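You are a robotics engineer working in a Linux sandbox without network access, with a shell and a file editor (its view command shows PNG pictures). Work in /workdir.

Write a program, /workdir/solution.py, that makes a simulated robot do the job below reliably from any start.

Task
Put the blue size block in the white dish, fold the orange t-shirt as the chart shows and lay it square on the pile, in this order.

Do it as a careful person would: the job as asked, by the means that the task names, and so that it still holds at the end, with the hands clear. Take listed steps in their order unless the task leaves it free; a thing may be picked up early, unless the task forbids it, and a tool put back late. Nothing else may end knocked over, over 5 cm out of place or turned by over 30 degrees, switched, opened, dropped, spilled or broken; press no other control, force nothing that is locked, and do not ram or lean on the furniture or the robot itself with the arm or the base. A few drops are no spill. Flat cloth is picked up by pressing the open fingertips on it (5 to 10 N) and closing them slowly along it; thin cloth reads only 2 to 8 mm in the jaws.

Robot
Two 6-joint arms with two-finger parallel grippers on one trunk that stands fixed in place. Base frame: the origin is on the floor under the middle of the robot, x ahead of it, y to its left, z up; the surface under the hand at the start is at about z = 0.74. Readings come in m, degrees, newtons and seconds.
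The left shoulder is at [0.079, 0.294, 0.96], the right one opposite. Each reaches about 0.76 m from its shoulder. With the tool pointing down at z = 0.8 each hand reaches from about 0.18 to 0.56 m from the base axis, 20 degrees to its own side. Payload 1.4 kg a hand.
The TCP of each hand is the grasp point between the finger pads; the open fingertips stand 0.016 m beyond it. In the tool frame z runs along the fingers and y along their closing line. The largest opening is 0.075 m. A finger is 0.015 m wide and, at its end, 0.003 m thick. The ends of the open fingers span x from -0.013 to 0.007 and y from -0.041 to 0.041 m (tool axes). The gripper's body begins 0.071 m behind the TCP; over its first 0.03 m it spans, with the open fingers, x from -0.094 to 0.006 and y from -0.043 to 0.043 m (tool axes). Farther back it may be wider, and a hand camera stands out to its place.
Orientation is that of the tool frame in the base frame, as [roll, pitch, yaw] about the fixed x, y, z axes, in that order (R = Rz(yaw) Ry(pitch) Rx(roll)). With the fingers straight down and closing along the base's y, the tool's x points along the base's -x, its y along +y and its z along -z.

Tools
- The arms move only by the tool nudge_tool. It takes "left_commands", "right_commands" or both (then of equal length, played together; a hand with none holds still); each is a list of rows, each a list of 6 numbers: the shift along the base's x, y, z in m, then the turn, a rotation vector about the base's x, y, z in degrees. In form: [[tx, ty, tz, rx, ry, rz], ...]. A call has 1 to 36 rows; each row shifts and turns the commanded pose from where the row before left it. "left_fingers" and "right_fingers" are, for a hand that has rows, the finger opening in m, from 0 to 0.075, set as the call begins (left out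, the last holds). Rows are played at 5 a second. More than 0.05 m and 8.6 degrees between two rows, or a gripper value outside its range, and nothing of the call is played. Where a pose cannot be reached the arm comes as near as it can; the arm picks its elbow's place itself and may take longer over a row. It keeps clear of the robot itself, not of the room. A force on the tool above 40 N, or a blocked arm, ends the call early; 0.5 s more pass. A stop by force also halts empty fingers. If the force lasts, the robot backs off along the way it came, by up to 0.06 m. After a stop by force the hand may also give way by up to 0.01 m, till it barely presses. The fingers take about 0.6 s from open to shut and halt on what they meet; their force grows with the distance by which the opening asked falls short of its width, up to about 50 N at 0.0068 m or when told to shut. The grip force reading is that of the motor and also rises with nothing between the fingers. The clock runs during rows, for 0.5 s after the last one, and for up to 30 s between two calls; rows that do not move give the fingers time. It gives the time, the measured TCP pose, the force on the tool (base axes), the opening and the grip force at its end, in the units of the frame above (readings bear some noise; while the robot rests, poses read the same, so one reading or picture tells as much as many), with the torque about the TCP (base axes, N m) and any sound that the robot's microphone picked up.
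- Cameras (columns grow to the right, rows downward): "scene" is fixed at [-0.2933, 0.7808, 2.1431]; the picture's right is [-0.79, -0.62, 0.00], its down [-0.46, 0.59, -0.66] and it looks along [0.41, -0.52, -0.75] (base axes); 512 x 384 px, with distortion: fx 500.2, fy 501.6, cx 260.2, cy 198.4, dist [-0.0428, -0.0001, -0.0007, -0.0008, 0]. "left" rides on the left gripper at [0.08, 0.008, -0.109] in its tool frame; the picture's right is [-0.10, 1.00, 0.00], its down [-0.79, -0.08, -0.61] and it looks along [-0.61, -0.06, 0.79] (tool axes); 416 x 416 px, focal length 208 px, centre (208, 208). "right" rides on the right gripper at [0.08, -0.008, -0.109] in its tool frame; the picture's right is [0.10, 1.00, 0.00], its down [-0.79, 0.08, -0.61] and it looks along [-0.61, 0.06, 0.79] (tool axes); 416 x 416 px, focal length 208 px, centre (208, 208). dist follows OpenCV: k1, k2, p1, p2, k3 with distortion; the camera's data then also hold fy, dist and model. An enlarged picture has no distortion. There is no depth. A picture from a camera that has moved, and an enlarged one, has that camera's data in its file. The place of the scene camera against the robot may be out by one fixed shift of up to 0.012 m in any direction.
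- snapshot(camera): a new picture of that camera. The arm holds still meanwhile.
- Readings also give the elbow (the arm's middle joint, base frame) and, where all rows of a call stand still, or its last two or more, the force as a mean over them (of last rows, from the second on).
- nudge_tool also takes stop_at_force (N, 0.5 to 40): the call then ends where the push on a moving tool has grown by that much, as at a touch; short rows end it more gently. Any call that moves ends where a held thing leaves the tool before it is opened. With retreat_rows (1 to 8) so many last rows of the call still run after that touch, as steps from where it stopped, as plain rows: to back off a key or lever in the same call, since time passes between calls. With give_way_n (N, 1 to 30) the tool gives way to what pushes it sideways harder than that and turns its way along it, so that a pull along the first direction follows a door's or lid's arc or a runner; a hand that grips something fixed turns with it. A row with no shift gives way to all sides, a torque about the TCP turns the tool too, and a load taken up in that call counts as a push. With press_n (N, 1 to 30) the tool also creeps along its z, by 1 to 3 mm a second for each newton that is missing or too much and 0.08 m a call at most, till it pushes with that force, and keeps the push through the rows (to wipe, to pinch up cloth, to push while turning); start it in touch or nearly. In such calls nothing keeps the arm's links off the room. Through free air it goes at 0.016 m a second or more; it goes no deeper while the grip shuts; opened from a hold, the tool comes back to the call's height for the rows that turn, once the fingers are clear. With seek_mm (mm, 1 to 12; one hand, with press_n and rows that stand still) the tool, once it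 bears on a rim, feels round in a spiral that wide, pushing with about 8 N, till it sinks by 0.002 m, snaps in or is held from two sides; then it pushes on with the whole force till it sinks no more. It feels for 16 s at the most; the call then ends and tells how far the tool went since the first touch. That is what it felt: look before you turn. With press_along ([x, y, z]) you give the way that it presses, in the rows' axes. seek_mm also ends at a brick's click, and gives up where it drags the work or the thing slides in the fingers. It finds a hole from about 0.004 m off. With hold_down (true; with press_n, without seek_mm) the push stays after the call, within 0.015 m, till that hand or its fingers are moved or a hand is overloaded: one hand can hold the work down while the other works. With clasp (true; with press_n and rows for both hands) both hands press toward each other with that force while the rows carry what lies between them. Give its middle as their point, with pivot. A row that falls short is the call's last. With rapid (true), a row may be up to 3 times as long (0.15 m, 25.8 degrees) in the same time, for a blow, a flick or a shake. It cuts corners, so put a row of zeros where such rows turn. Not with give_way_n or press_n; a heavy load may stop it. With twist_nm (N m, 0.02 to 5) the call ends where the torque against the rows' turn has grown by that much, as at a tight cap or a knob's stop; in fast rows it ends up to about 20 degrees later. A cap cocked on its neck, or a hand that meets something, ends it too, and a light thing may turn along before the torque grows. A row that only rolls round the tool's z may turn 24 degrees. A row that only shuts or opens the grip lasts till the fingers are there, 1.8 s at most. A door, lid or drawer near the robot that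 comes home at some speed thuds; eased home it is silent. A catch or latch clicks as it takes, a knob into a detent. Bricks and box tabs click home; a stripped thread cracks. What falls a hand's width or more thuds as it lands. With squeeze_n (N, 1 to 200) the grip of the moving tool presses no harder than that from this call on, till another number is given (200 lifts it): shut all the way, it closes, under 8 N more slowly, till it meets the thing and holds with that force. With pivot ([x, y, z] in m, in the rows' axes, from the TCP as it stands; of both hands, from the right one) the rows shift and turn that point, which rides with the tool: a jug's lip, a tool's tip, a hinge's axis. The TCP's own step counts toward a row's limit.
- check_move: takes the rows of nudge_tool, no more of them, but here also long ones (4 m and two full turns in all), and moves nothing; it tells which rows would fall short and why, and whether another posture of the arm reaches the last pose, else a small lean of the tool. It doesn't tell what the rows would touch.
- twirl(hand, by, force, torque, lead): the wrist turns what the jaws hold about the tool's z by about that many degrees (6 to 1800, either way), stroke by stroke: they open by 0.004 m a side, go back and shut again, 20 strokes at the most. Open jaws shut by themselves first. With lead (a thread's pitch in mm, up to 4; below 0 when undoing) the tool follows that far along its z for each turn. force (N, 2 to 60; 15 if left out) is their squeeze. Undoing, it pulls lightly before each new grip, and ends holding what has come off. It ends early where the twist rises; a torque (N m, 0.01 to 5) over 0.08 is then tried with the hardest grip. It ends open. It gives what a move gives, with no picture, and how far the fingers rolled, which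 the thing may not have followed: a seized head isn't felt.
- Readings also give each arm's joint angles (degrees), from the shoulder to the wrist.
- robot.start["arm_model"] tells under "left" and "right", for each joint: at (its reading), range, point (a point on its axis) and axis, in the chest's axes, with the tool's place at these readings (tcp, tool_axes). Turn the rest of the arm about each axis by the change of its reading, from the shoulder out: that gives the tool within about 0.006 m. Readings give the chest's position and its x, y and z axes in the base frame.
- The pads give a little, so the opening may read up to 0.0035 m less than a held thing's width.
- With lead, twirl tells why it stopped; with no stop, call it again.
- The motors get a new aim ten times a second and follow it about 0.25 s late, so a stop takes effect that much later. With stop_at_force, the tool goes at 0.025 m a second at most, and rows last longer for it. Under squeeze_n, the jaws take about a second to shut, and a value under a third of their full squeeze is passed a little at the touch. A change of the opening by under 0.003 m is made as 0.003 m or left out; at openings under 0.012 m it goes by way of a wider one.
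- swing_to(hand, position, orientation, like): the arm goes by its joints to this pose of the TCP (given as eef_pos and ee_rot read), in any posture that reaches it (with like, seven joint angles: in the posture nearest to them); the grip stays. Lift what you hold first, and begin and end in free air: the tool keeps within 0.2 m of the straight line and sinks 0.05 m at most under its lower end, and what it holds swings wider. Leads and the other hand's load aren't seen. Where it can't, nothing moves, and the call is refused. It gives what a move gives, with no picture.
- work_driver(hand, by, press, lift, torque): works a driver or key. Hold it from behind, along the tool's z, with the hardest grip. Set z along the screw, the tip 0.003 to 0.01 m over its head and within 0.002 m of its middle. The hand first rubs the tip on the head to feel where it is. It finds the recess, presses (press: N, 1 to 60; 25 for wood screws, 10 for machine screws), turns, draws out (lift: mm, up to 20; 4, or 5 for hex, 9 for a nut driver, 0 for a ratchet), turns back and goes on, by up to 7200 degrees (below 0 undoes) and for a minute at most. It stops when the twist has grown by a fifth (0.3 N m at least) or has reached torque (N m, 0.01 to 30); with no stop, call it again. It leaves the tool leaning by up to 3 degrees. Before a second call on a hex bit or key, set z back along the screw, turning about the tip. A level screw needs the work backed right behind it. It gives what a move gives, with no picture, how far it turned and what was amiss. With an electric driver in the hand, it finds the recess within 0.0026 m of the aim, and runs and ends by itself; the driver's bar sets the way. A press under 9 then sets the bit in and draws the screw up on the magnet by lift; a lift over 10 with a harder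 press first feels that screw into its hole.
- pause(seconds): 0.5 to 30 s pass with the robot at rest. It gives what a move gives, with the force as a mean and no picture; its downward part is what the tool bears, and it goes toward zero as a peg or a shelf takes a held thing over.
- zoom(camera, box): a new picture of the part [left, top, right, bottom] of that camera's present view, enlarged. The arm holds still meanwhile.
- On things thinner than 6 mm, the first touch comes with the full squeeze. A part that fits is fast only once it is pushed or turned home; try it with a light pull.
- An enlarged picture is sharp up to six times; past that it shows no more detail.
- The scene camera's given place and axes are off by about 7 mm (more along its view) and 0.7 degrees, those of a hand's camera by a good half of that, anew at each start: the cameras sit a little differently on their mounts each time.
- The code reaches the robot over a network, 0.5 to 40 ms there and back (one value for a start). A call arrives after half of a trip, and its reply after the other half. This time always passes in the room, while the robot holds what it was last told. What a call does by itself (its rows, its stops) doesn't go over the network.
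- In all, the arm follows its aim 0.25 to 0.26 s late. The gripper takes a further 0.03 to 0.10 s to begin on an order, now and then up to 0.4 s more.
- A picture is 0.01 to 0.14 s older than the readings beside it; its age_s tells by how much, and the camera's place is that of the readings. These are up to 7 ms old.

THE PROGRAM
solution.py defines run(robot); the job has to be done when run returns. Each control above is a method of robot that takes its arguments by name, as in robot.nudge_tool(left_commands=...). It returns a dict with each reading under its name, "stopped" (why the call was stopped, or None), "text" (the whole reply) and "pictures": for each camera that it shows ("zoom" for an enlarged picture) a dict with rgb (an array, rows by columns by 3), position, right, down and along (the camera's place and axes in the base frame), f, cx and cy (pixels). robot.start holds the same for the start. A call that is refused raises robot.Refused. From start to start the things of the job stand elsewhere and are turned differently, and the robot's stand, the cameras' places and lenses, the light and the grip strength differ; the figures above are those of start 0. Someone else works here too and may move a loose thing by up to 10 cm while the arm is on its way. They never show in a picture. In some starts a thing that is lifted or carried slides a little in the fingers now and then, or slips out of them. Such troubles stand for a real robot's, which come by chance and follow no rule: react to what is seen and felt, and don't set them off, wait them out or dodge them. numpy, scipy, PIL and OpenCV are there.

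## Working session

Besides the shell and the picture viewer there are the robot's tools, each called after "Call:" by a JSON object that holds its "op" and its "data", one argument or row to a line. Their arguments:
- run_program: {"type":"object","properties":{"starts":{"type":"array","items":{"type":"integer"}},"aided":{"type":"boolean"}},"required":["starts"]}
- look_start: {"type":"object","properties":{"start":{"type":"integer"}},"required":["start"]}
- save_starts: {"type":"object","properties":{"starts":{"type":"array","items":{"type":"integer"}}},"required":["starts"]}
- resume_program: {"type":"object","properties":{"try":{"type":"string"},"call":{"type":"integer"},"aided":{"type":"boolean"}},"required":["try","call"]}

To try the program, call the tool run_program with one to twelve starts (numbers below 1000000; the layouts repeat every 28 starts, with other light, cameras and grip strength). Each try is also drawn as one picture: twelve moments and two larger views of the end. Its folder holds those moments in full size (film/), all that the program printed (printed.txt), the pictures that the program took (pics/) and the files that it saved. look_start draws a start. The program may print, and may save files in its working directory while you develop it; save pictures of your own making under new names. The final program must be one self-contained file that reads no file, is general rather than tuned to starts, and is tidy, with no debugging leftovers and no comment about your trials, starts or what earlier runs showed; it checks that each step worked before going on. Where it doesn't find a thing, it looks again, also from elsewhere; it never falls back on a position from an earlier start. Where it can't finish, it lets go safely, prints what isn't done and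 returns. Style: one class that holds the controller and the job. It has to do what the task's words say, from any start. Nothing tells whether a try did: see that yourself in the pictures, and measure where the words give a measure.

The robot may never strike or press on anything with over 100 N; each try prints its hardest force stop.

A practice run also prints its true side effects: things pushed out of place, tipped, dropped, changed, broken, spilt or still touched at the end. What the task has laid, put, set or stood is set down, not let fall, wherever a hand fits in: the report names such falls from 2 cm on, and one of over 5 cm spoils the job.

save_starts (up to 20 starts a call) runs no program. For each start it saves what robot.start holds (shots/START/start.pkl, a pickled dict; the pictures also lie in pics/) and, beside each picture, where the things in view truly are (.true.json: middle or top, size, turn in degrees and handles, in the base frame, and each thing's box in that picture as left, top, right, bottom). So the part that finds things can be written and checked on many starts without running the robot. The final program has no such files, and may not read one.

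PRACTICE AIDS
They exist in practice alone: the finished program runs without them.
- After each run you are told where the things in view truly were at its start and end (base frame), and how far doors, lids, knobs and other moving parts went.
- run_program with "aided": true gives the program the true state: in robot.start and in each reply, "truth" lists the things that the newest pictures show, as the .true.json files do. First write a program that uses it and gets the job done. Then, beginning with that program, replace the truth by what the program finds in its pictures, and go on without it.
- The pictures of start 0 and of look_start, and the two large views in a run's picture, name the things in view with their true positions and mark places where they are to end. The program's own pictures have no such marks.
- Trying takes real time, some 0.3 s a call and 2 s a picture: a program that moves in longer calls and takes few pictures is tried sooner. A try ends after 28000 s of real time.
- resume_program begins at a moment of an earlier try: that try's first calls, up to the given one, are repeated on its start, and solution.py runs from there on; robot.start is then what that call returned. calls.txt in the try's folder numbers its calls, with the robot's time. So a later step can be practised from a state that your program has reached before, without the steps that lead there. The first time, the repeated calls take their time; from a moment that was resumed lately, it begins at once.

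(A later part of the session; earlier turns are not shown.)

```bash
cd /workdir && cat src/a_geom.py src/b_see.py
```

```text
"""Put the size block in the dish, fold the t-shirt as the chart shows and lay it on the pile."""
import cv2
import numpy as np
from scipy import ndimage
from scipy.optimize import least_squares, minimize
from scipy.spatial.transform import Rotation

HANDS = ("left", "right")
SIDE = {"left": 1, "right": -1}
UP = np.array([0.0, 0.0, 1.0])
TABLE = 0.74                    # height of the table top
TIP = 0.016                     # how far the fingertips stand beyond the TCP
WIDE = 0.075                    # largest opening of the fingers
ROW_SHIFT, ROW_TURN = 0.049, 8.4
ROOM = 0.012                    # kept between an arm and what it must not touch

# ---------------------------------------------------------------- the arms

UPPER_ARM, FOREARM, ELBOW_BEND = 0.264, 0.2522, np.radians(13.76)
SHOULDER_OUT, WRIST, HAND, HAND_OFFSET = 0.02, 0.074, 0.1664, 0.0438
JOINT_RANGE = np.radians([[-148, 173], [-88, 118], [2, 175], [-88, 88], [2, 178], [-118, 118]])
HOME = np.radians([0, 25, 90, 65, 90, 0])       # the posture in which the TCP reads true
# The left arm's bulk as balls: the link (in the order of links()), the centre on it and the radius in mm.
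BALLS = np.array([(0, 0, 30, -5, 16), (0, 0, -30, -5, 16), (0, -32, 25, -42, 20), (0, -32, -25, -42, 20),
                  (0, -12, 25, -80, 22), (0, -12, -25, -80, 22), (0, -76, 38, -76, 24), (0, -76, -38, -76, 24),
                  (0, -44, 0, -125, 32), (0, 30, 4, -128, 12), (0, 58, 5, -124, 12), (0, 85, 7, -120, 18),
                  (1, 0, 0, 7, 38), (1, -68, -9, 9, 27), (2, -61, 0, 59, 35), (2, 0, -6, 18, 46),
                  (3, -2, -7, -22, 47), (3, 4, 0, -67, 30), (3, -14, -3, -118, 28), (3, -12, 0, -170, 30),
                  (3, -26, -46, -208, 34), (4, -3, -10, -4, 53), (4, 2, -5, -48, 46), (4, 0, 0, -121, 40),
                  (4, 0, 0, -180, 41)], float)
RADII = BALLS[:, 4] / 1000
FORE, WRISTS = slice(0, 17), slice(4, 17)       # the balls up to the forearm, with and without the fingers
# Boxes, each as its centre, yaw and half sizes.
TRUNK = [((0.0, 0.0, 0.0), 0, (0.169, 0.435, 0.881)), ((0.0, 0.0, 0.0), 0, (0.08, 0.4, 0.95))]
TABLE_TOP = ((0.5, 0.0, 0.0), 0, (1.0, 1.5, TABLE))
# How readily a tool gives way: in yaw, in the level of its fingertips, in its lean, and in place.
FREELY = np.r_[np.radians([25, 25, 25]), 0.001, 0.001, 0.001]
LEVEL = np.r_[np.radians([15, 4, 25]), 0.001, 0.001, 0.001]
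DOWN = np.diag([-1.0, 1.0, -1.0])
# The open gripper as the left hand's camera sees it; the right one is its mirror image.
GRIPPER_OUTLINE = np.array([(46, 288), (98, 230), (145, 176), (165, 178), (172, 270), (260, 266),
                            (254, 170), (274, 166), (312, 206), (367, 240), (400, 295), (352, 350),
                            (352, 385), (300, 416), (140, 416), (92, 350)])


def unit(v):
    v = np.asarray(v, float)
    return v / (np.linalg.norm(v, axis=-1, keepdims=True) + 1e-12)


def heading(degrees):
    """The level unit vector at this angle from the base's x."""
    return np.array([np.cos(np.radians(degrees)), np.sin(np.radians(degrees))])


def bearing(v):
    return float(np.degrees(np.arctan2(v[1], v[0])))


def wrap(degrees, period=360.0):
    return (degrees + period / 2) % period - period / 2


def at(xy, height):
    """The point this high over the table."""
    return np.array([xy[0], xy[1], TABLE + height])


def turn(vector):
    return Rotation.from_rotvec(vector).as_matrix()


def leaning(toward, degrees):
    """The turn that swings downward fingers out toward a bearing."""
    x, y = heading(toward)
    return turn(np.multiply.outer(np.radians(degrees), [y, -x, 0.0]))


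def pointing(yaw, lean=0.0, toward=None):
    """Fingers down, closing across the bearing yaw, then leaned (toward yaw, unless told)."""
    return leaning(yaw if toward is None else toward, lean) @ turn(np.radians(yaw) * UP) @ DOWN


def shoulder(hand):
    return np.array([0.06, 0.3 * SIDE[hand], 0.96])


def outward(hand, place):
    """The bearing from an arm's shoulder to a place."""
    return bearing(np.asarray(place)[:2] - shoulder(hand)[:2])


def links(hand, q):
    """The origins and axes of tool, outer wrist, inner wrist, forearm and upper arm, for one posture or a stack."""
    side = SIDE[hand]
    q = np.moveaxis(np.asarray(q)[..., None], -2, 0)
    out = np.cos(q[0]) * [1, 0, 0] - side * np.sin(q[0]) * [0, 1, 0]
    across = np.cos(q[0]) * [0, 1, 0] + side * np.sin(q[0]) * [1, 0, 0]

    def link(angle):
        return out * np.sin(angle) + UP * np.cos(angle)

    forearm, pitch = q[1] + q[2] - ELBOW_BEND, q[1] + q[2] + q[3]
    swing, roll = side * (q[4] - np.pi / 2), -side * q[5]
    z = link(pitch) * np.cos(swing) + across * np.sin(swing)
    x0, y0 = link(pitch + np.pi / 2), across * np.cos(swing) - link(pitch) * np.sin(swing)
    x, y = x0 * np.cos(roll) + y0 * np.sin(roll), y0 * np.cos(roll) - x0 * np.sin(roll)
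    elbow = shoulder(hand) + SHOULDER_OUT * out + UPPER_ARM * link(q[1])
    inner = elbow + FOREARM * link(forearm)
    outer = inner + WRIST * link(pitch)
    axes = [(x, y, z), (x0, y0, z)] + [(link(angle + np.pi / 2), across, link(angle)) for angle in (pitch, forearm, q[1])]
    return (np.stack([outer + HAND * z + HAND_OFFSET * x, outer, inner, inner, elbow], axis=-2),
            np.stack([np.stack(three, axis=-1) for three in axes], axis=-3))


def forward_kinematics(hand, q):
    origins, axes = links(hand, q)
    return origins[0], axes[0]


def ball_centres(hand, q):
    origins, axes = links(hand, q)
    link = BALLS[:, 0].astype(int)
    offsets = BALLS[:, 1:4] * [1, SIDE[hand], 1] / 1000
    return origins[..., link, :] + np.einsum("...kij,kj->...ki", axes[..., link, :, :], offsets)


def box_distance(points, centre, yaw, half):
    c, s = heading(yaw)
    beyond = np.abs((points - centre) @ [[c, -s, 0], [s, c, 0], [0, 0, 1]]) - half
    return np.linalg.norm(np.maximum(beyond, 0), axis=-1) + np.minimum(beyond.max(-1), 0)


def inverse_kinematics(hand, place, axes):
    """Joint angles for a stack of tool poses, and how far the wrist is from the bounds of its reach."""
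    side, x, z = SIDE[hand], axes[..., 0], axes[..., 2]
    wrist = place - HAND * z - HAND_OFFSET * x - shoulder(hand)
    azimuth = np.arctan2(wrist[..., 1], wrist[..., 0])
    c, s = np.cos(azimuth), np.sin(azimuth)
    pitch = np.arctan2(z[..., 0] * c + z[..., 1] * s, z[..., 2]) % (2 * np.pi)
    radius = np.hypot(wrist[..., 0], wrist[..., 1])
    out, up = radius - SHOULDER_OUT - WRIST * np.sin(pitch), wrist[..., 2] - WRIST * np.cos(pitch)
    span = np.hypot(out, up)
    elbow = np.arccos(np.clip((span ** 2 - UPPER_ARM ** 2 - FOREARM ** 2) / (2 * UPPER_ARM * FOREARM), -1, 1))
    lift = np.arctan2(out, up) - np.arctan2(FOREARM * np.sin(elbow), UPPER_ARM + FOREARM * np.cos(elbow))
    x0 = np.stack([np.cos(pitch) * c, np.cos(pitch) * s, -np.sin(pitch)], axis=-1)
    roll = np.arctan2(-(x0 * axes[..., 1]).sum(-1), (x0 * x).sum(-1))
    swing = np.arcsin(np.clip(z[..., 1] * c - z[..., 0] * s, -1, 1))
    q = np.stack([-side * azimuth, lift, elbow + ELBOW_BEND, pitch - lift - elbow - ELBOW_BEND,
                  np.pi / 2 + side * swing, -side * roll], axis=-1)
    return q, np.stack([UPPER_ARM + FOREARM - span, span - 0.09, radius - 0.06], axis=-1)


# ---------------------------------------------------------------- the cameras

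def camera_axes(picture):
    return np.array([picture["right"], picture["down"], picture["along"]], float)


def project(picture, points):
    """Where points of the base frame show in a hand camera's picture."""
    seen = (np.asarray(points, float) - picture["position"]) @ camera_axes(picture).T
    depth = np.maximum(seen[..., 2:], 1e-3)
    return picture["f"] * seen[..., :2] / depth + [picture["cx"] - 0.5, picture["cy"] - 0.5]


def sight_lines(picture, pixels):
    """The directions, in the camera's own axes, in which it sees these pixels."""
    flat = (np.asarray(pixels, float) - [picture["cx"] - 0.5, picture["cy"] - 0.5]) / picture["f"]
    return unit(np.concatenate([flat, np.ones_like(flat[..., :1])], axis=-1))


def unproject(picture, pixels, height):
    """The places (x, y), this high over the table, that show at these pixels."""
    rays = sight_lines(picture, pixels) @ camera_axes(picture)
    origin = np.asarray(picture["position"], float)
    return (origin + rays * (TABLE + height - origin[2]) / np.minimum(rays[..., 2:], -1e-3))[..., :2]


def free_view(hand):
    """The part of a hand camera's picture that the open gripper leaves free."""
    mask = np.ones((416, 416), np.uint8)
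    cv2.fillPoly(mask, [GRIPPER_OUTLINE.astype(np.int32)], 0)
    return mask if hand == "left" else mask[:, ::-1].copy()


class Grid:
    """A plan of part of the table: rows run toward the robot, columns toward its right."""

    def __init__(self, x, y, step):
        self.corner, self.step = np.array([x[1], y[1]]), step
        self.shape = (round((x[1] - x[0]) / step), round((y[1] - y[0]) / step))
        self.places = self.corner - step * np.moveaxis(np.indices(self.shape), 0, -1)

    def place(self, pixels):
        return self.corner - self.step * np.asarray(pixels, float)[..., ::-1]

    def pixel(self, places):
        return ((self.corner - np.asarray(places, float)[..., :2]) / self.step)[..., ::-1]

    def warp(self, picture, image, height):
        """An image in the picture's own pixels, as it lies on a level plane this high over the table."""
        points = np.concatenate([self.places, np.full(self.shape + (1,), TABLE + height)], axis=-1)
        return cv2.remap(image, project(picture, points).astype(np.float32), None, cv2.INTER_LINEAR)

    def fill(self, outline):
        mask = np.zeros(self.shape, np.uint8)
        cv2.fillPoly(mask, [np.round(self.pixel(outline) * 16).astype(np.int32)], 1, shift=4)
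        return mask > 0

    def read(self, image, places):
        pixels = self.pixel(places)
        return ndimage.map_coordinates(image, [pixels[..., 1], pixels[..., 0]], order=1, mode="nearest")

    def outline(self, mask):
        contours = cv2.findContours(mask.astype(np.uint8), cv2.RETR_EXTERNAL, cv2.CHAIN_APPROX_NONE)[0]
        return self.place(max(contours, key=cv2.contourArea)[:, 0])


def landmarks(picture):
    """Distinct spots of a picture, described as seen from above: pixels, rough places, descriptors."""
    grid = Grid((0.1, 1.05), (-0.5, 0.8), 0.0016)
    grey = np.log(grid.warp(picture, picture["rgb"], 0.01).astype(np.float32).mean(2) + 12)
    grey = np.clip((grey - cv2.blur(grey, (61, 61))) * 130 + 128, 0, 255).astype(np.uint8)
    free = cv2.erode(grid.warp(picture, free_view(picture["hand"]), 0.01), np.ones((13, 13), np.uint8))
    sift = cv2.SIFT_create(1200, contrastThreshold=0.02)
    spots = list({spot.pt: spot for spot in sift.detect(grey, free)}.values())
    if len(spots) < 3:
        return np.zeros((0, 2)), np.zeros((0, 2)), np.zeros((0, 128))
    for spot in spots:
        spot.angle = 0
    spots, looks = sift.compute(grey, spots)
    places = grid.place([spot.pt for spot in spots])
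    pixels = project(picture, np.c_[places, np.full(len(places), TABLE + 0.01)])
    return pixels, places, np.sqrt(looks / (looks.sum(1, keepdims=True) + 1e-9))


def pair_landmarks(first, second):
    """The indices of the landmarks that two pictures have in common."""
    if min(len(first[0]), len(second[0])) < 3:
        return np.zeros(0, int), np.zeros(0, int)
    alike = first[2] @ second[2].T
    alike[np.linalg.norm(first[1][:, None] - second[1][None], axis=2) > 0.2] = 0
    best = alike.argmax(1)
    runner_up, winner = np.sqrt(2 - 2 * np.minimum(np.sort(alike, 1)[:, -2:], 1)).T
    sure = (winner < 0.75 * runner_up) & (winner < 0.45) & (alike.argmax(0)[best] == np.arange(len(best)))
    return np.nonzero(sure)[0], best[sure]




# ---------------------------------------------------------------- what the pictures show

def orangeness(picture):
    """For each pixel, from 0 to 1, how much of it is orange cloth."""
    rgb = cv2.GaussianBlur(picture["rgb"].astype(np.float32), (0, 0), 0.6) + 4
    grey = (free_view(picture["hand"]) > 0) & (rgb.min(2) > 0.6 * rgb.max(2)) & (rgb.max(2) > 70)
    if grey.sum() > 2000:
        rgb = rgb / np.median(rgb[grey] / rgb[grey].mean(1, keepdims=True), axis=0)
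    red, green, blue = np.moveaxis(rgb, 2, 0)
    return np.clip(np.minimum((red - green) / (red + green), (red - blue) / (red + blue)) / 0.24, 0, 1).astype(np.float32)


def plan_view(pictures, grid, height, measure=orangeness):
    """A measure laid out on the grid, each cell from the pictures that see it best; NaN where none does."""
    total, weights = np.zeros(grid.shape), np.zeros(grid.shape)
    for picture in pictures:
        free = cv2.erode(free_view(picture["hand"]), np.ones((5, 5), np.uint8), borderValue=0)
        above = picture["position"][2] - TABLE - height
        distance = np.hypot(np.linalg.norm(grid.places - picture["position"][:2], axis=-1), above)
        weight = (grid.warp(picture, free * 255, height) > 250) * (above / distance ** 3) ** 4
        total += weight * grid.warp(picture, measure(picture), height)
        weights += weight
    return np.where(weights > 0, total / np.maximum(weights, 1e-30), np.nan)


def rectangle(centre, yaw, length, width):
    along, across = heading(yaw) * length / 2, heading(yaw + 90) * width / 2
    return np.asarray(centre)[:2] + np.array([along + across, along - across, -along - across, -along + across])


def largest_patch(mask):
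    labels, count = ndimage.label(mask)
    return labels == np.bincount(labels.ravel())[1:].argmax() + 1 if count else mask


class Frame:
    """Places on a garment: u across it, v from its lower end toward the collar, which lies at the bearing yaw."""

    def __init__(self, origin, yaw):
        self.origin, self.yaw = np.array(origin, float), float(yaw)
        self.axes = np.array([heading(yaw - 90), heading(yaw)])

    def place(self, uv):
        return self.origin + np.asarray(uv, float) @ self.axes

    def uv(self, places):
        return (np.asarray(places, float)[..., :2] - self.origin) @ self.axes.T


# Half of the spread shirt: hem, armpit, cuff, shoulder, neck and collar.
HALF_PATTERN = np.array([(0.168, 0.0), (0.171, 0.28), (0.2, 0.257), (0.255, 0.34), (0.152, 0.437),
                         (0.066, 0.471), (0.056, 0.484), (0.03, 0.475)])
PATTERN = np.r_[HALF_PATTERN, HALF_PATTERN[::-1] * [-1, 1]]
LENGTH = HALF_PATTERN[:, 1].max()


def signed_distance(grid, mask):
    """For each cell, how far it lies outside the mask."""
    return grid.step * (ndimage.distance_transform_edt(~mask) - ndimage.distance_transform_edt(mask))


def fit_pattern(outline, guess):
    """The frame of the spread shirt that has this outline; turned-over edges count little."""
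    grid = Grid((-0.4, 0.4), (-0.15, 0.65), 0.002)
    outside = signed_distance(grid, grid.fill(PATTERN))

    def cost(x):
        miss = grid.read(outside, Frame(x[:2] / 100, x[2]).uv(outline)) / 0.005
        return np.where(miss > 0, np.hypot(miss, 1) - 1, 0.4 * np.log1p(miss ** 2)).mean()

    start = np.r_[guess.origin * 100, guess.yaw]
    x = minimize(cost, start, method="Nelder-Mead", options={"initial_simplex": start + 3 * np.eye(4, 3)}).x
    return Frame(x[:2] / 100, x[2])


def fit_band(places, yaw):
    """The frame, width and length of a folded garment that covers these places, its collar near the bearing yaw."""
    frame = Frame(places.mean(0), yaw)
    for _ in range(3):
        u, v = frame.uv(places).T
        levels = np.linspace(v.min() + 0.03, v.max() - 0.05, 16)
        sides = np.array([(u[near].min(), u[near].max()) for near in np.abs(v - levels[:, None]) < 0.003])
        slope, middle = np.polyfit(levels, sides.mean(1), 1)
        frame = Frame(frame.place([middle, 0]), frame.yaw - np.degrees(np.arctan(slope)))
    u, v = frame.uv(places).T
    end = np.median([v[np.abs(u - across) < 0.003].min() for across in np.linspace(-0.06, 0.06, 9)])
    return Frame(frame.place([0, end]), frame.yaw), np.median(np.diff(sides)), v.max() - end
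```

```bash
cd /workdir && cat src/c_ctrl.py
```

```text
class Trouble(Exception):
    """A step did not work."""


class ShirtFolder:
    """The controller of both arms, and the job."""

    def __init__(self, robot):
        self.robot = robot
        self.reading = robot.start
        # For each arm: the offsets of its six joints, and the shift and turn of its camera's mount.
        self.errors = {hand: np.zeros(12) for hand in HANDS}
        self.shifts = {hand: np.zeros(3) for hand in HANDS}
        self.opening = {hand: WIDE for hand in HANDS}
        self.obstacles = {"table": TABLE_TOP}
        self.take_up_readings()

    # ------------------------------------------------------------ read poses and true poses

    def read_pose(self, hand):
        angles = self.reading[hand + "_ee_rot"]
        return (np.array(self.reading[hand + "_eef_pos"], float),
                Rotation.from_euler("xyz", angles, degrees=True).as_matrix())

    def joints(self, hand):
        return np.radians(self.reading[hand + "_joint angles"])[[0, 1, 3, 4, 5, 6]]

    def gap(self, hand):
        return self.reading[hand + "_finger_gap"]

    @staticmethod
    def home_shift(hand, errors):
        return forward_kinematics(hand, HOME)[0] - forward_kinematics(hand, HOME + errors[:6])[0]

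    def true_pose(self, hand):
        """Where the middle between the fingertips truly is, and the tool's axes."""
        place, axes = forward_kinematics(hand, self.joints(hand) + self.errors[hand][:6])
        return place + self.shifts[hand] + TIP * axes[:, 2], axes

    def take_up_readings(self):
        self.commanded = {hand: self.read_pose(hand) for hand in HANDS}
        self.aim = {hand: self.true_pose(hand) for hand in HANDS}
        self.give = np.zeros(12)

    def corrected(self, picture, errors=None):
        """The picture, with its camera where the arm's errors truly put it."""
        hand, q, given = picture["hand"], picture["joints"], picture["given"]
        errors = self.errors[hand] if errors is None else errors
        read_place, read_axes = forward_kinematics(hand, q)
        place, axes = forward_kinematics(hand, q + errors[:6])
        mount = read_axes.T @ (np.asarray(given["position"]) - read_place) + errors[6:9]
        right, down, along = (axes @ turn(errors[9:]) @ read_axes.T @ camera_axes(given).T).T
        return dict(picture, position=place + self.home_shift(hand, errors) + axes @ mount,
                    right=right, down=down, along=along)

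    # ------------------------------------------------------------ moving

    def postures(self, aims, ways):
        """For a stack of ways for the tools to give way: their axes, the joint readings and the room that is lacking."""
        tools, joints, balls, room = {}, {}, [], []
        for hand, way in zip(HANDS, np.moveaxis(ways, 1, 0)):
            place, axes = aims[hand]
            yaw, tilt, lean = (turn(way[:, [k]] * axis) for k, axis in enumerate(np.eye(3)[[2, 0, 1]]))
            tools[hand] = axes = yaw @ axes @ tilt @ lean
            q, reach = inverse_kinematics(hand, place + way[:, 3:] - TIP * axes[..., 2] - self.shifts[hand], axes)
            joints[hand] = q - self.errors[hand][:6]
            truly, as_read = ball_centres(hand, np.stack([q, joints[hand]]))
            truly = truly + self.shifts[hand]
            balls.append(np.stack([truly, as_read], axis=1))
            room += [reach, 0.17 * (joints[hand] - JOINT_RANGE[:, 0]), 0.17 * (JOINT_RANGE[:, 1] - joints[hand])]
            room += [box_distance(as_read[:, FORE], *box) - RADII[FORE] for box in TRUNK]
            room += [box_distance(truly[:, WRISTS], *box) - RADII[WRISTS] for box in self.obstacles.values()]
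        left, right = balls
        squares = (left ** 2).sum(-1)[..., None] + (right ** 2).sum(-1)[:, :, None] - 2 * left @ right.swapaxes(2, 3)
        room.append((np.sqrt(squares) - RADII - RADII[:, None]).min(axis=(1, 2)))
        return tools, joints, np.maximum(ROOM - np.concatenate(room, axis=1), 0)

    def give_way(self, aims, ease, start):
        """How the tools best turn aside to reach their places and keep clear; with their axes and joint readings."""
        known = {}

        def costs(give):
            if give.tobytes() not in known:
                probes = give + 1e-4 * np.eye(13, 12, -1)
                known[give.tobytes()] = np.c_[probes, self.postures(aims, probes.reshape(-1, 2, 6) * ease)[2] / 0.003]
            return known[give.tobytes()]

        give = np.zeros(12)
        tools, joints, lacking = self.postures(aims, give.reshape(1, 2, 6))
        if lacking.any():
            give = least_squares(lambda x: costs(x)[0], start, lambda x: (costs(x)[1:] - costs(x)[0]).T / 1e-4,
                                 method="lm", x_scale=np.ones(12), ftol=3e-3, max_nfev=25).x
            tools, joints, _ = self.postures(aims, give.reshape(1, 2, 6) * ease)
        return give, {hand: tools[hand][0] for hand in HANDS}, {hand: joints[hand][0] for hand in HANDS}

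    def level_tools(self, **poses):
        """The axes nearest to those of the poses that the hands can take there with their fingertips as level."""
        tools = self.give_way({**self.aim, **poses}, LEVEL, np.zeros(12))[1]
        return {hand: tools[hand] for hand in poses}

    def commands_for(self, aims):
        self.give, _, joints = self.give_way(aims, FREELY, self.give)
        return {hand: forward_kinematics(hand, joints[hand]) for hand in HANDS}

    @staticmethod
    def between(start, end, share):
        swing = Rotation.from_matrix(end[1] @ start[1].T).as_rotvec()
        return start[0] + share * (end[0] - start[0]), turn(share * swing) @ start[1]

    @staticmethod
    def step(start, end):
        return np.r_[end[0] - start[0], Rotation.from_matrix(end[1] @ start[1].T).as_rotvec(degrees=True)]

    def plan(self, legs):
        """The commanded poses, row by row, for legs of the form ({hand: (place, axes)}, speed)."""
        poses = [dict(self.commanded)]

        def rows_needed(starts, ends, shift):
            steps = np.array([self.step(starts[hand], ends[hand]) for hand in HANDS]).reshape(2, 2, 3)
            return max(1, int(np.ceil((np.linalg.norm(steps, axis=2) / [shift, ROW_TURN]).max() - 1e-6)))

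        def part_way(starts, ends, share):
            return {hand: self.between(starts[hand], ends[hand], share) for hand in HANDS}

        for goals, speed in legs:
            starts = dict(self.aim)
            self.aim.update({hand: (np.array(place, float), axes) for hand, (place, axes) in goals.items()})
            count = rows_needed(starts, self.aim, min(speed / 5, ROW_SHIFT))
            for k in range(1, count + 1):
                last, pose = poses[-1], self.commands_for(part_way(starts, self.aim, k / count))
                parts = rows_needed(last, pose, ROW_SHIFT)
                poses += [part_way(last, pose, j / parts) for j in range(1, parts + 1)]
        return poses

    def move(self, *legs, fingers=None, wait=0, rest=0, **options):
        """Play legs, with still rows before (wait) and after (rest); the fingers move as the call begins.

        Returns why the move was stopped, or None."""
        fingers = fingers or {}
        poses = self.plan(legs or [({}, 0.1)])
        poses = poses[:1] * wait + poses + poses[-1:] * rest
        self.opening.update(fingers)
        for first in range(0, len(poses) - 1, 36):
            part = poses[first:first + 37]
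            call = {hand + "_commands": [np.round(self.step(a[hand], b[hand]), 6).tolist()
                                         for a, b in zip(part, part[1:])] for hand in HANDS}
            if first == 0:
                call.update({hand + "_fingers": float(width) for hand, width in fingers.items()})
            self.reading = self.robot.nudge_tool(**call, **options)
            self.commanded = dict(part[-1])
            if self.reading["stopped"] or "out of reach" in self.reading["text"]:
                self.take_up_readings()
                return self.reading["stopped"] or "out of reach"
        return None

    # ------------------------------------------------------------ looking

    def snap(self, hand):
        given = self.robot.snapshot(camera=hand)["pictures"][hand]
        return self.corrected(dict(given, hand=hand, joints=self.joints(hand), given=given))

    def look(self, **poses):
        """Take the open hands to these poses, and a picture with each."""
        self.move((poses, 0.25), fingers={hand: WIDE for hand in poses if self.opening[hand] != WIDE}, rest=1)
        return [self.snap(hand) for hand in poses]

    def survey(self):
        """Pictures of the whole work place, from postures that differ in every joint."""
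        stations = [  # x, y, height and yaw of the left hand, then of the right
            ((0.25, 0.20, 0.28, 0), (0.25, -0.20, 0.28, 0)),
            ((0.27, 0.35, 0.36, 0), (0.25, -0.28, 0.36, 15)),
            ((0.42, 0.28, 0.27, -25), (0.42, -0.25, 0.26, 10)),
            ((0.38, 0.38, 0.26, -75), (0.40, -0.15, 0.22, -30)),
            ((0.30, 0.12, 0.28, -60), (0.33, -0.30, 0.24, 60)),
            ((0.36, 0.10, 0.24, 15), (0.25, -0.22, 0.20, 25)),
            ((0.48, 0.30, 0.20, 0), (0.33, -0.08, 0.26, 75)),
            ((0.30, 0.45, 0.28, -10), (0.28, -0.02, 0.30, 35))]
        pictures = []
        for station in stations:
            pictures += self.look(**{hand: (at((x, y), height - TIP), pointing(yaw))
                                     for hand, (x, y, height, yaw) in zip(HANDS, station)})
        return pictures

    def calibrate(self, pictures):
        """Find the arms' errors that make the lines of sight to the same spots meet."""
        marks = [landmarks(picture) for picture in pictures]
        index, lines = [[], []], [[], []]
        for i in range(len(pictures)):
            for j in range(i):
                for k, (n, chosen) in enumerate(zip((i, j), pair_landmarks(marks[i], marks[j]))):
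                    index[k] += [n] * len(chosen)
                    lines[k] += list(sight_lines(pictures[n], marks[n][0][chosen]))
        if len(index[0]) < 60:
            return False
        index, lines = np.array(index), np.array(lines)
        spread = np.tile(np.r_[np.radians([0.6, 0.6, 0.6, 3, 2.5, 2.5]), [0.003] * 3, np.radians([0.3] * 3)], 2)

        def misses(x):
            errors = dict(zip(HANDS, (x * spread).reshape(2, 12)))
            cameras = [self.corrected(picture, errors[picture["hand"]]) for picture in pictures]
            origin = np.array([camera["position"] for camera in cameras])
            a, b = np.einsum("kni,knij->knj", lines, np.array([camera_axes(c) for c in cameras])[index])
            base = origin[index[1]] - origin[index[0]]
            scale = np.sqrt((np.cross(a, base) ** 2).sum(1) + (np.cross(b, base) ** 2).sum(1))
            return pictures[0]["f"] * (np.cross(a, b) * base).sum(1) / scale

        x = np.zeros(24)
        for tolerance in (8, 3, 1):
            def residuals(x):
                miss = misses(x) / tolerance
                return np.r_[0.5 * np.sign(miss) * np.sqrt(np.log1p(miss ** 2)), x]
            x = least_squares(residuals, x, max_nfev=10).x
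        if np.median(np.abs(misses(x))) > 1.5:
            return False
        self.errors = dict(zip(HANDS, (x * spread).reshape(2, 12)))
        self.shifts = {hand: self.home_shift(hand, self.errors[hand]) for hand in HANDS}
        self.aim = {hand: self.true_pose(hand) for hand in HANDS}
        return True
```

```bash
cd /workdir && cat dev/dev.py dev/common.py dev/e13.py dev/e14.py
```

```text
# ======================================================== development only
import pickle, time, base64
STATES=b''
np.set_printoptions(precision=3,suppress=True,linewidth=220)
class Spy:
    def __init__(s,robot): s.r=robot; s.start=robot.start; s.Refused=robot.Refused; s.n=0; s.truth={}; s.take(robot.start)
    def take(s,r):
        for t in r.get('truth') or []:
            if t['name']=='folded orange t-shirt':
                s.truth['pile' if t['centre'][2]>0.76 else 'pile0']=t
            else: s.truth[t['name']+('_top' if 'top' in t else '')]=t
    def __getattr__(s,k):
        f=getattr(s.r,k)
        def g(**kw):
            s.n+=1; r=f(**kw); s.take(r); return r
        return g
class Dev(ShirtFolder):
    def __init__(s,robot):
        s.lines=[]; s.pics=[]; s.t0=time.time(); s.tag=''
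        s.states={}
        super().__init__(Spy(robot))
        s.resumed=False
        for st in (pickle.loads(base64.b64decode(STATES)) if STATES else []):
            if robot.start['time']>0 and np.linalg.norm(st['pos']-np.r_[robot.start['left_eef_pos'],robot.start['right_eef_pos']])<0.006 and abs(st['time']-robot.start['time'])<3:
                s.__dict__.update(st['state']);s.robot.truth={**st['truth'],**s.robot.truth};s.robot.n=st['n'];s.resumed=True
                if 'give' not in st['state']: s.shifts={h:s.home_shift(h,s.errors[h]) for h in HANDS};s.aim={h:s.true_pose(h) for h in HANDS}
        assert s.resumed or robot.start['time']==0
    def mark(s):
        s.states[s.robot.n]=pickle.loads(pickle.dumps(dict(state=s.state(),truth=s.robot.truth,n=s.robot.n,time=s.reading['time'],pos=np.r_[s.reading['left_eef_pos'],s.reading['right_eef_pos']])))
    def say(s,*a):
        s.lines.append(' '.join(map(str,a))); open('log.txt','w').write('\n'.join(s.lines)+'\n')
    def move(s,*legs,**kw):
        r=super().move(*legs,**kw)
        s.say(f"#{s.robot.n} t{s.reading['time']:.1f} rt{time.time()-s.t0:.0f} {s.tag}",*[f"| {h[0]} {s.true_pose(h)[0]} e{((s.read_pose(h)[0]-s.commanded[h][0])*1000).round().astype(int)} gap{s.gap(h)*1000:.1f} {s.angles(h)}" for h in HANDS],r or '',*[l for l in s.reading['text'].split('\n') if not any(k in l for k in ('mean force','_eef','_ee_','_wrist','_finger_','_grip_','_joint','_elbow','chest','time:','joints allow','stops so','truth'))][:3])
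        s.mark()
        return r
    def angles(s,h):
        R=s.true_pose(h)[1];y=R[:,1];yaw=bearing(y)-90
        return f" y{wrap(yaw):.0f} l{np.degrees(np.arctan2(R[:2,2]@heading(yaw),-R[2,2])):.0f} t{np.degrees(np.arcsin(y[2])):.0f}"
    def snap(s,hand):
        p=super().snap(hand); s.keep(p); return p
    def keep(s,p):
        q={k:v for k,v in p.items() if k!='given'}
        if 'given' in p: q['given']={k:v for k,v in p['given'].items() if k!='rgb'}
        q.update(tag=s.tag,call=s.robot.n,truth=dict(s.robot.truth),errors=dict(s.errors)); s.pics.append(q); s.mark()
    def scene(s):
        s.keep(dict(s.robot.snapshot(camera='scene')['pictures']['scene'],hand='scene'))
        if 'orange t-shirt' in s.robot.truth: s.say('   ',s.tag,'truth',s.corners().round(3).tolist(),s.robot.truth['orange t-shirt'].get('lies_open'))
    def corners(s):
        t=s.robot.truth['orange t-shirt']; return np.array(t['own_corners']+[t['neck']])
    def save(s): pickle.dump(s.pics,open('pics.pkl','wb')); pickle.dump(s.states,open('states.pkl','wb'))
    def state(s): return {k:v for k,v in s.__dict__.items() if k not in('robot','reading','lines','pics','t0','states','resumed')}
def run(robot):
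    d=Exp(robot)
    try: d.go()
    except Exception:
        import traceback; d.say(traceback.format_exc()); print(traceback.format_exc()[-600:])
    finally: d.save()
class Com(Dev):
    def mask(s,P,h=0.004):
        g=Grid((0.1,0.85),(-0.3,0.7),0.002);m=plan_view(P,g,h)>0.5
        t=s.robot.truth['pile'];m&=~g.fill(rectangle(t['centre'],t['yaw'],0.228,0.27))
        m&=g.places[...,0]<s.edge+0.5
        return g,largest_patch(ndimage.binary_opening(m,np.ones((5,5))))
    def view(s,x,y,span=0.14):
        P=s.look(left=(at((x-0.19,y-span*0.3),0.294),pointing(0)),right=(at((0.25,-0.28),0.244),pointing(30)))[:1]
        P+=s.look(left=(at((x+0.0,y),0.284),pointing(0)))
        P+=s.look(left=(at((x-0.10,y+span),0.294),pointing(0)))
        s.scene();return P
    def layout(s):
        T=s.robot.truth;pc=np.array(T['pile']['centre']);s.edge=float(np.round((pc[0]-0.19-0.02)/0.05)*0.05+0.02)
        s.ye=rectangle(pc,T['pile']['yaw'],0.215,0.244)[:,1].max();s.say('edge',s.edge,'ye',s.ye)
        s.obstacles['pile']=(at(pc,0),T['pile']['yaw'],(0.107,0.122,0.041))
    def zoom(s,point,size=0.12):
        p=s.robot.snapshot(camera='scene')['pictures']['scene'];c=project(p,point);r=size*p['f']/np.linalg.norm(np.array(p['position'])-point)
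        c=np.clip(c,[r*4/3,r],[511-r*4/3,383-r]);box=[int(c[0]-r*4/3),int(c[1]-r),int(c[0]+r*4/3),int(c[1]+r)]
        s.keep(dict(s.robot.zoom(camera='scene',box=box)['pictures']['zoom'],hand='zoom'))
        if 'orange t-shirt' in s.robot.truth: s.say('   ',s.tag,'truth',s.corners().round(3).tolist())
class Exp(Com):
    def band(s,yaw,x=None,y=None):
        g,m=s.mask(s.view(x or 0.42,y or s.ye+0.25));F,W,L=fit_band(g.places[m],yaw);s.say('band',F.origin,F.yaw,W,L);return F,W,L
    def arc(s,F,G,R,side,R0=None):
        legs=[]
        for t in np.linspace(0,1,7)[1:]:
            goal={}
            for h,g in G.items():
                half=0.088+0.018*g[1]/0.38
                r=g[0]-half;uu=half+r*np.cos(np.pi*t)
                goal[h]=(at(F.place([uu*side,g[1]]),0.018+0.012*t+0.7*r*np.sin(np.pi*t)),R[h] if R0 is None or t>0.45 else R0[h])
            legs.append((goal,0.2))
        return legs
    def points(s,F,places,side):
        uv=F.uv(places[places[:,0]>s.edge+0.012]);u=uv[:,0]*side;v=uv[:,1]
        k=np.argmax(u-0.7*v-9*(v>0.1));hem=np.array([u[k]-0.012,v[k]+0.018]);k=np.argmax(u+0.2*v-9*(v<0.2));sl=np.array([u[k]-0.022,v[k]])
        G={'right':hem,'left':sl};s.say('points',G);return G,{h:F.place(g*[side,1]) for h,g in G.items()}
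    def drop(s,way):
        sh={'right':np.r_[0.03*way,0],'left':np.zeros(3)}
        s.move(({h:(s.aim[h][0]+sh[h],s.aim[h][1]) for h in HANDS},0.1),({h:(s.aim[h][0]+sh[h]+0.09*UP,s.aim[h][1]) for h in HANDS},0.25),fingers={'right':0.025,'left':0.04},wait=1)
    def near(s,F,places):
        G,P=s.points(F,places,-1);a=F.yaw-90
        R={'right':s.tool('right',P['right'],a+90),'left':s.tool('left',P['left'],a-90)}
        s.grip({h:(P[h],R[h]) for h in G})
        F2=Frame((0.405,max(s.ye+0.045,0.0)),88);R0={h:leaning(180,25)@R[h] for h in G}
        s.move(({h:(at(P[h],0.03),R[h]) for h in G},0.1),({h:(at(F2.place(g*[-1,1]),0.03),R0[h]) for h,g in G.items()},0.15))
        s.move(*s.arc(F2,G,R,-1,R0=R0));s.drop(F2.axes[0]);return F2
    def plough(s,F):
        a,b=F.place([0.035,0.045]),F.place([0.19,0.045]);R=s.tool('right',b,F.yaw-90,25)
        s.move(({'right':(at(a,0.1),R),'left':(at((0.4,0.38),0.25),pointing(0))},0.25),({'right':(at(a,0.04),R)},0.15),({'right':(at(a,0.021),R)},0.04),({'right':(at(b,0.021),R)},0.08),({'right':(at(b,0.1),R)},0.25),fingers={'right':0.045})
    def far(s,F,places):
        G,P=s.points(F,places,1)
        R={h:s.tool(h,P[h],outward(h,P[h]),25) for h in G}
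        s.grip({h:(P[h],R[h]) for h in G})
        s.move(*s.arc(F,G,R,1));s.drop(-F.axes[0])
    def ends(s,F,w,inset,op):
        a=F.yaw-90;P={h:F.place([w*SIDE[h],inset]) for h in HANDS}
        R={'right':s.tool('right',P['right'],a+10,30,toward=35),'left':s.tool('left',P['left'],a-10,28,toward=15)}
        s.move(({h:(at(P[h]-[0,0.06*(h=="right")],0.12),R[h]) for h in HANDS},0.25),fingers={h:op for h in HANDS})
        def lv(z): return {h:(at(P[h],z),R[h]) for h in HANDS}
        s.move((lv(0.08),0.25),(lv(0.04),0.15),(lv(0.012),0.03))
        s.move(fingers={h:0.0 for h in HANDS},rest=3)
        return R
    def half(s,F,L):
        R=s.ends(F,0.068,0.016,0.052)
        def both(v,z,lean): return {h:(at(F.place([0.071*SIDE[h],v]),z),leaning(90,lean*(h=='right'))@R[h]) for h in HANDS}
        yf=np.clip(s.ye+0.04,0.0,0.065);v0=(yf+0.244-0.39-F.origin[1])
        s.move((both(-0.02,0.09,10),0.15),(both(v0,0.19,25),0.15),rest=1)
        s.tag='halfup';Q=[s.snap('right')];s.scene();vc=F.uv(s.corners()[4])[1]+0.011
        vf=vc-0.246;land=vf+(L-0.246-0.005)-0.048
        s.tag='half'
        s.move((both(vf-0.02,0.19,35),0.15),(both(vf+0.45*(land-vf),0.16,35),0.15),(both(vf+0.8*(land-vf),0.09,30),0.15),(both(land,0.04,25),0.15))
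        s.release(HANDS,shift=np.r_[0.055*F.axes[1],0],op=0.02)
    def transfer(s,F,L):
        w=0.078;R=s.ends(F,w,0.014,0.048);b0=F.yaw-90
        t=s.robot.truth['pile'];a=t['yaw']+90;T=Frame(np.array(t['centre'][:2])-0.122*heading(a),a)
        def up(v,z): return {h:(at(F.place([w*SIDE[h],v]),z),R[h]) for h in HANDS}
        s.tag='lift';s.move((up(0.02,0.1),0.15),(up(0.04,0.2),0.15),(up(0.06,0.315),0.15),rest=1);s.zoom(at(F.origin,0.17),0.2)
        end={'left':leaning(a,25)@pointing(min(a+70,62)),'right':leaning(a,25)@pointing(min(a+90,100))}
        def on(v,z): return {h:(at(T.place([-w*SIDE[h],v]),z),end[h]) for h in HANDS}
        c0=F.place([0,0.06]);c1=T.place([0,0.235]);legs=[]
        for f in(0.25,0.5,0.75,1):
            b=b0+f*(a+90-b0);c=c0+f*(c1-c0)
            legs.append(({h:(at(c+w*SIDE[h]*heading(b),0.315),s.between((c,R[h]),(c,end[h]),f)[1]) for h in HANDS},0.15))
        s.tag='turn';s.move(*legs,rest=3);s.zoom(at(c1,0.17),0.2)
        s.tag='lay';s.move((on(0.22,0.28),0.1),(on(0.16,0.245),0.12),(on(0.09,0.19),0.12));s.zoom(at(T.place([0,0.16]),0.1),0.17)
        s.move((on(0.035,0.12),0.12),(on(0.01,0.075),0.1));s.zoom(at(T.place([0,0.12]),0.06),0.17)
        s.release(HANDS,shift=np.r_[-0.01*T.axes[1],0],op=0.03)
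        s.tag='done';c=T.place([0,0.12])
        s.look(right=(at(c+[-0.03,-0.03],0.30),pointing(10)),left=(at((0.3,0.3),0.3),pointing(0)))
        s.look(right=(at((0.25,-0.28),0.26),pointing(30)));s.zoom(at(c,0.05),0.15)
    def go(s):
        s.tag='block';s.block()
        s.tag='flat';P=s.view(s.xs+0.24,s.ye+0.26);g,m=s.mask(P);o=g.outline(m)[::2]
        F=fit_pattern(o,Frame(o.mean(0)-[0,0.26],90));s.say('frame',F.origin,F.yaw)
        s.tag='near';F=s.near(F,g.places[m]);s.plough(F)
        s.tag='one';g,m=s.mask(s.view(0.44,s.ye+0.28))
        s.tag='far';s.far(F,g.places[m])
        s.tag='strip';F,W,L=s.band(F.yaw)
        s.tag='hem';s.half(F,L)
        s.tag='packet';F,W,L=s.band(F.yaw,y=s.ye+0.2)
        s.tag='fold';s.transfer(F,L)
class Exp(Com):
    def band(s,yaw,x=None,y=None):
        g,m=s.mask(s.view(x or 0.42,y or s.ye+0.25));F,W,L=fit_band(g.places[m],yaw);s.say('band',F.origin,F.yaw,W,L);return F,W,L
    def release(s,shift,op):
        s.move(({h:(s.aim[h][0]+shift,s.aim[h][1]) for h in HANDS},0.1),({h:(s.aim[h][0]+shift+0.09*UP,s.aim[h][1]) for h in HANDS},0.25),fingers={h:op for h in HANDS},wait=1)
    def ends(s,F,w,inset,op,yl):
        a=F.yaw-90;P={h:F.place([w*SIDE[h],inset]) for h in HANDS}
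        R={'right':leaning(a+90,12)@pointing(a+10,20),'left':leaning(a+90,8)@pointing(a+yl)}
        R=s.level_tools(**{h:(at(P[h],0),R[h]) for h in HANDS})
        s.move(({h:(at(P[h]-[0,0.04*(h=="right")],0.1),R[h]) for h in HANDS},0.25),fingers={h:op for h in HANDS})
        def lv(z): return {h:(at(P[h],z),R[h]) for h in HANDS}
        s.move((lv(0.06),0.25),(lv(0.025),0.15),(lv(-0.003),0.03))
        s.move(fingers={h:0.0 for h in HANDS},rest=3)
        return R
    def half(s,F,L):
        R=s.ends(F,0.066,0.018,0.052,-10)
        def both(v,z): return {h:(at(F.place([0.069*SIDE[h],v]),z),R[h]) for h in HANDS}
        yf=np.clip(s.ye+0.04,0.0,0.065);v0=(yf+0.244-0.39-F.origin[1])
        s.move((both(-0.02,0.075),0.15),(both(v0,0.175),0.15),rest=1)
        s.tag='halfup';Q=[s.snap('right')];s.scene();vc=F.uv(s.corners()[4])[1]+0.011
        vf=vc-0.246;land=vf+(L-0.246-0.005)-0.04
        s.tag='half'
        s.move((both(vf-0.02,0.175),0.15),(both(vf+0.45*(land-vf),0.145),0.15),(both(vf+0.8*(land-vf),0.075),0.15),(both(land,0.028),0.15))
        s.release(np.r_[0.055*F.axes[1],0],0.02)
    def transfer(s,F,L):
        w=0.078;R=s.ends(F,w,0.016,0.048,-40);b0=F.yaw-90
        t=s.robot.truth['pile'];a=t['yaw']+90;T=Frame(np.array(t['centre'][:2])-0.122*heading(a),a)
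        def up(v,z): return {h:(at(F.place([w*SIDE[h],v]),z),R[h]) for h in HANDS}
        s.tag='lift';s.move((up(0.02,0.085),0.15),(up(0.04,0.185),0.15),(up(0.06,0.30),0.15),rest=1);s.zoom(at(F.origin,0.17),0.2)
        end={'left':pointing(a+35),'right':pointing(a+60)}
        def on(v,z): return {h:(at(T.place([-w*SIDE[h],v]),z),end[h]) for h in HANDS}
        c0=F.place([0,0.06]);c1=T.place([0,0.235]);legs=[]
        for f in(0.25,0.5,0.75,1):
            b=b0+f*(a+90-b0);c=c0+f*(c1-c0)
            legs.append(({h:(at(c+w*SIDE[h]*heading(b),0.30),s.between((c,R[h]),(c,end[h]),f)[1]) for h in HANDS},0.15))
        s.tag='turn';s.move(*legs,rest=3);s.zoom(at(c1,0.17),0.2)
        s.tag='lay';s.move((on(0.22,0.265),0.1),(on(0.16,0.23),0.12),(on(0.09,0.175),0.12));s.zoom(at(T.place([0,0.16]),0.1),0.17)
        s.move((on(0.035,0.105),0.12),(on(0.012,0.06),0.1));s.zoom(at(T.place([0,0.12]),0.06),0.17)
        s.release(np.r_[-0.01*T.axes[1],0],0.03)
        s.tag='done';c=T.place([0,0.12])
        s.look(right=(at(c+[-0.03,-0.03],0.284),pointing(10)),left=(at((0.3,0.3),0.284),pointing(0)))
        s.look(right=(at((0.25,-0.28),0.244),pointing(30)));s.zoom(at(c,0.05),0.15)
    def go(s):
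        s.layout();F=Frame([.411,-.013],87.1);L=0.478
        s.tag='hem';s.half(F,L)
        s.tag='packet';F,W,L=s.band(F.yaw,y=s.ye+0.2)
        s.tag='fold';s.transfer(F,L)
```

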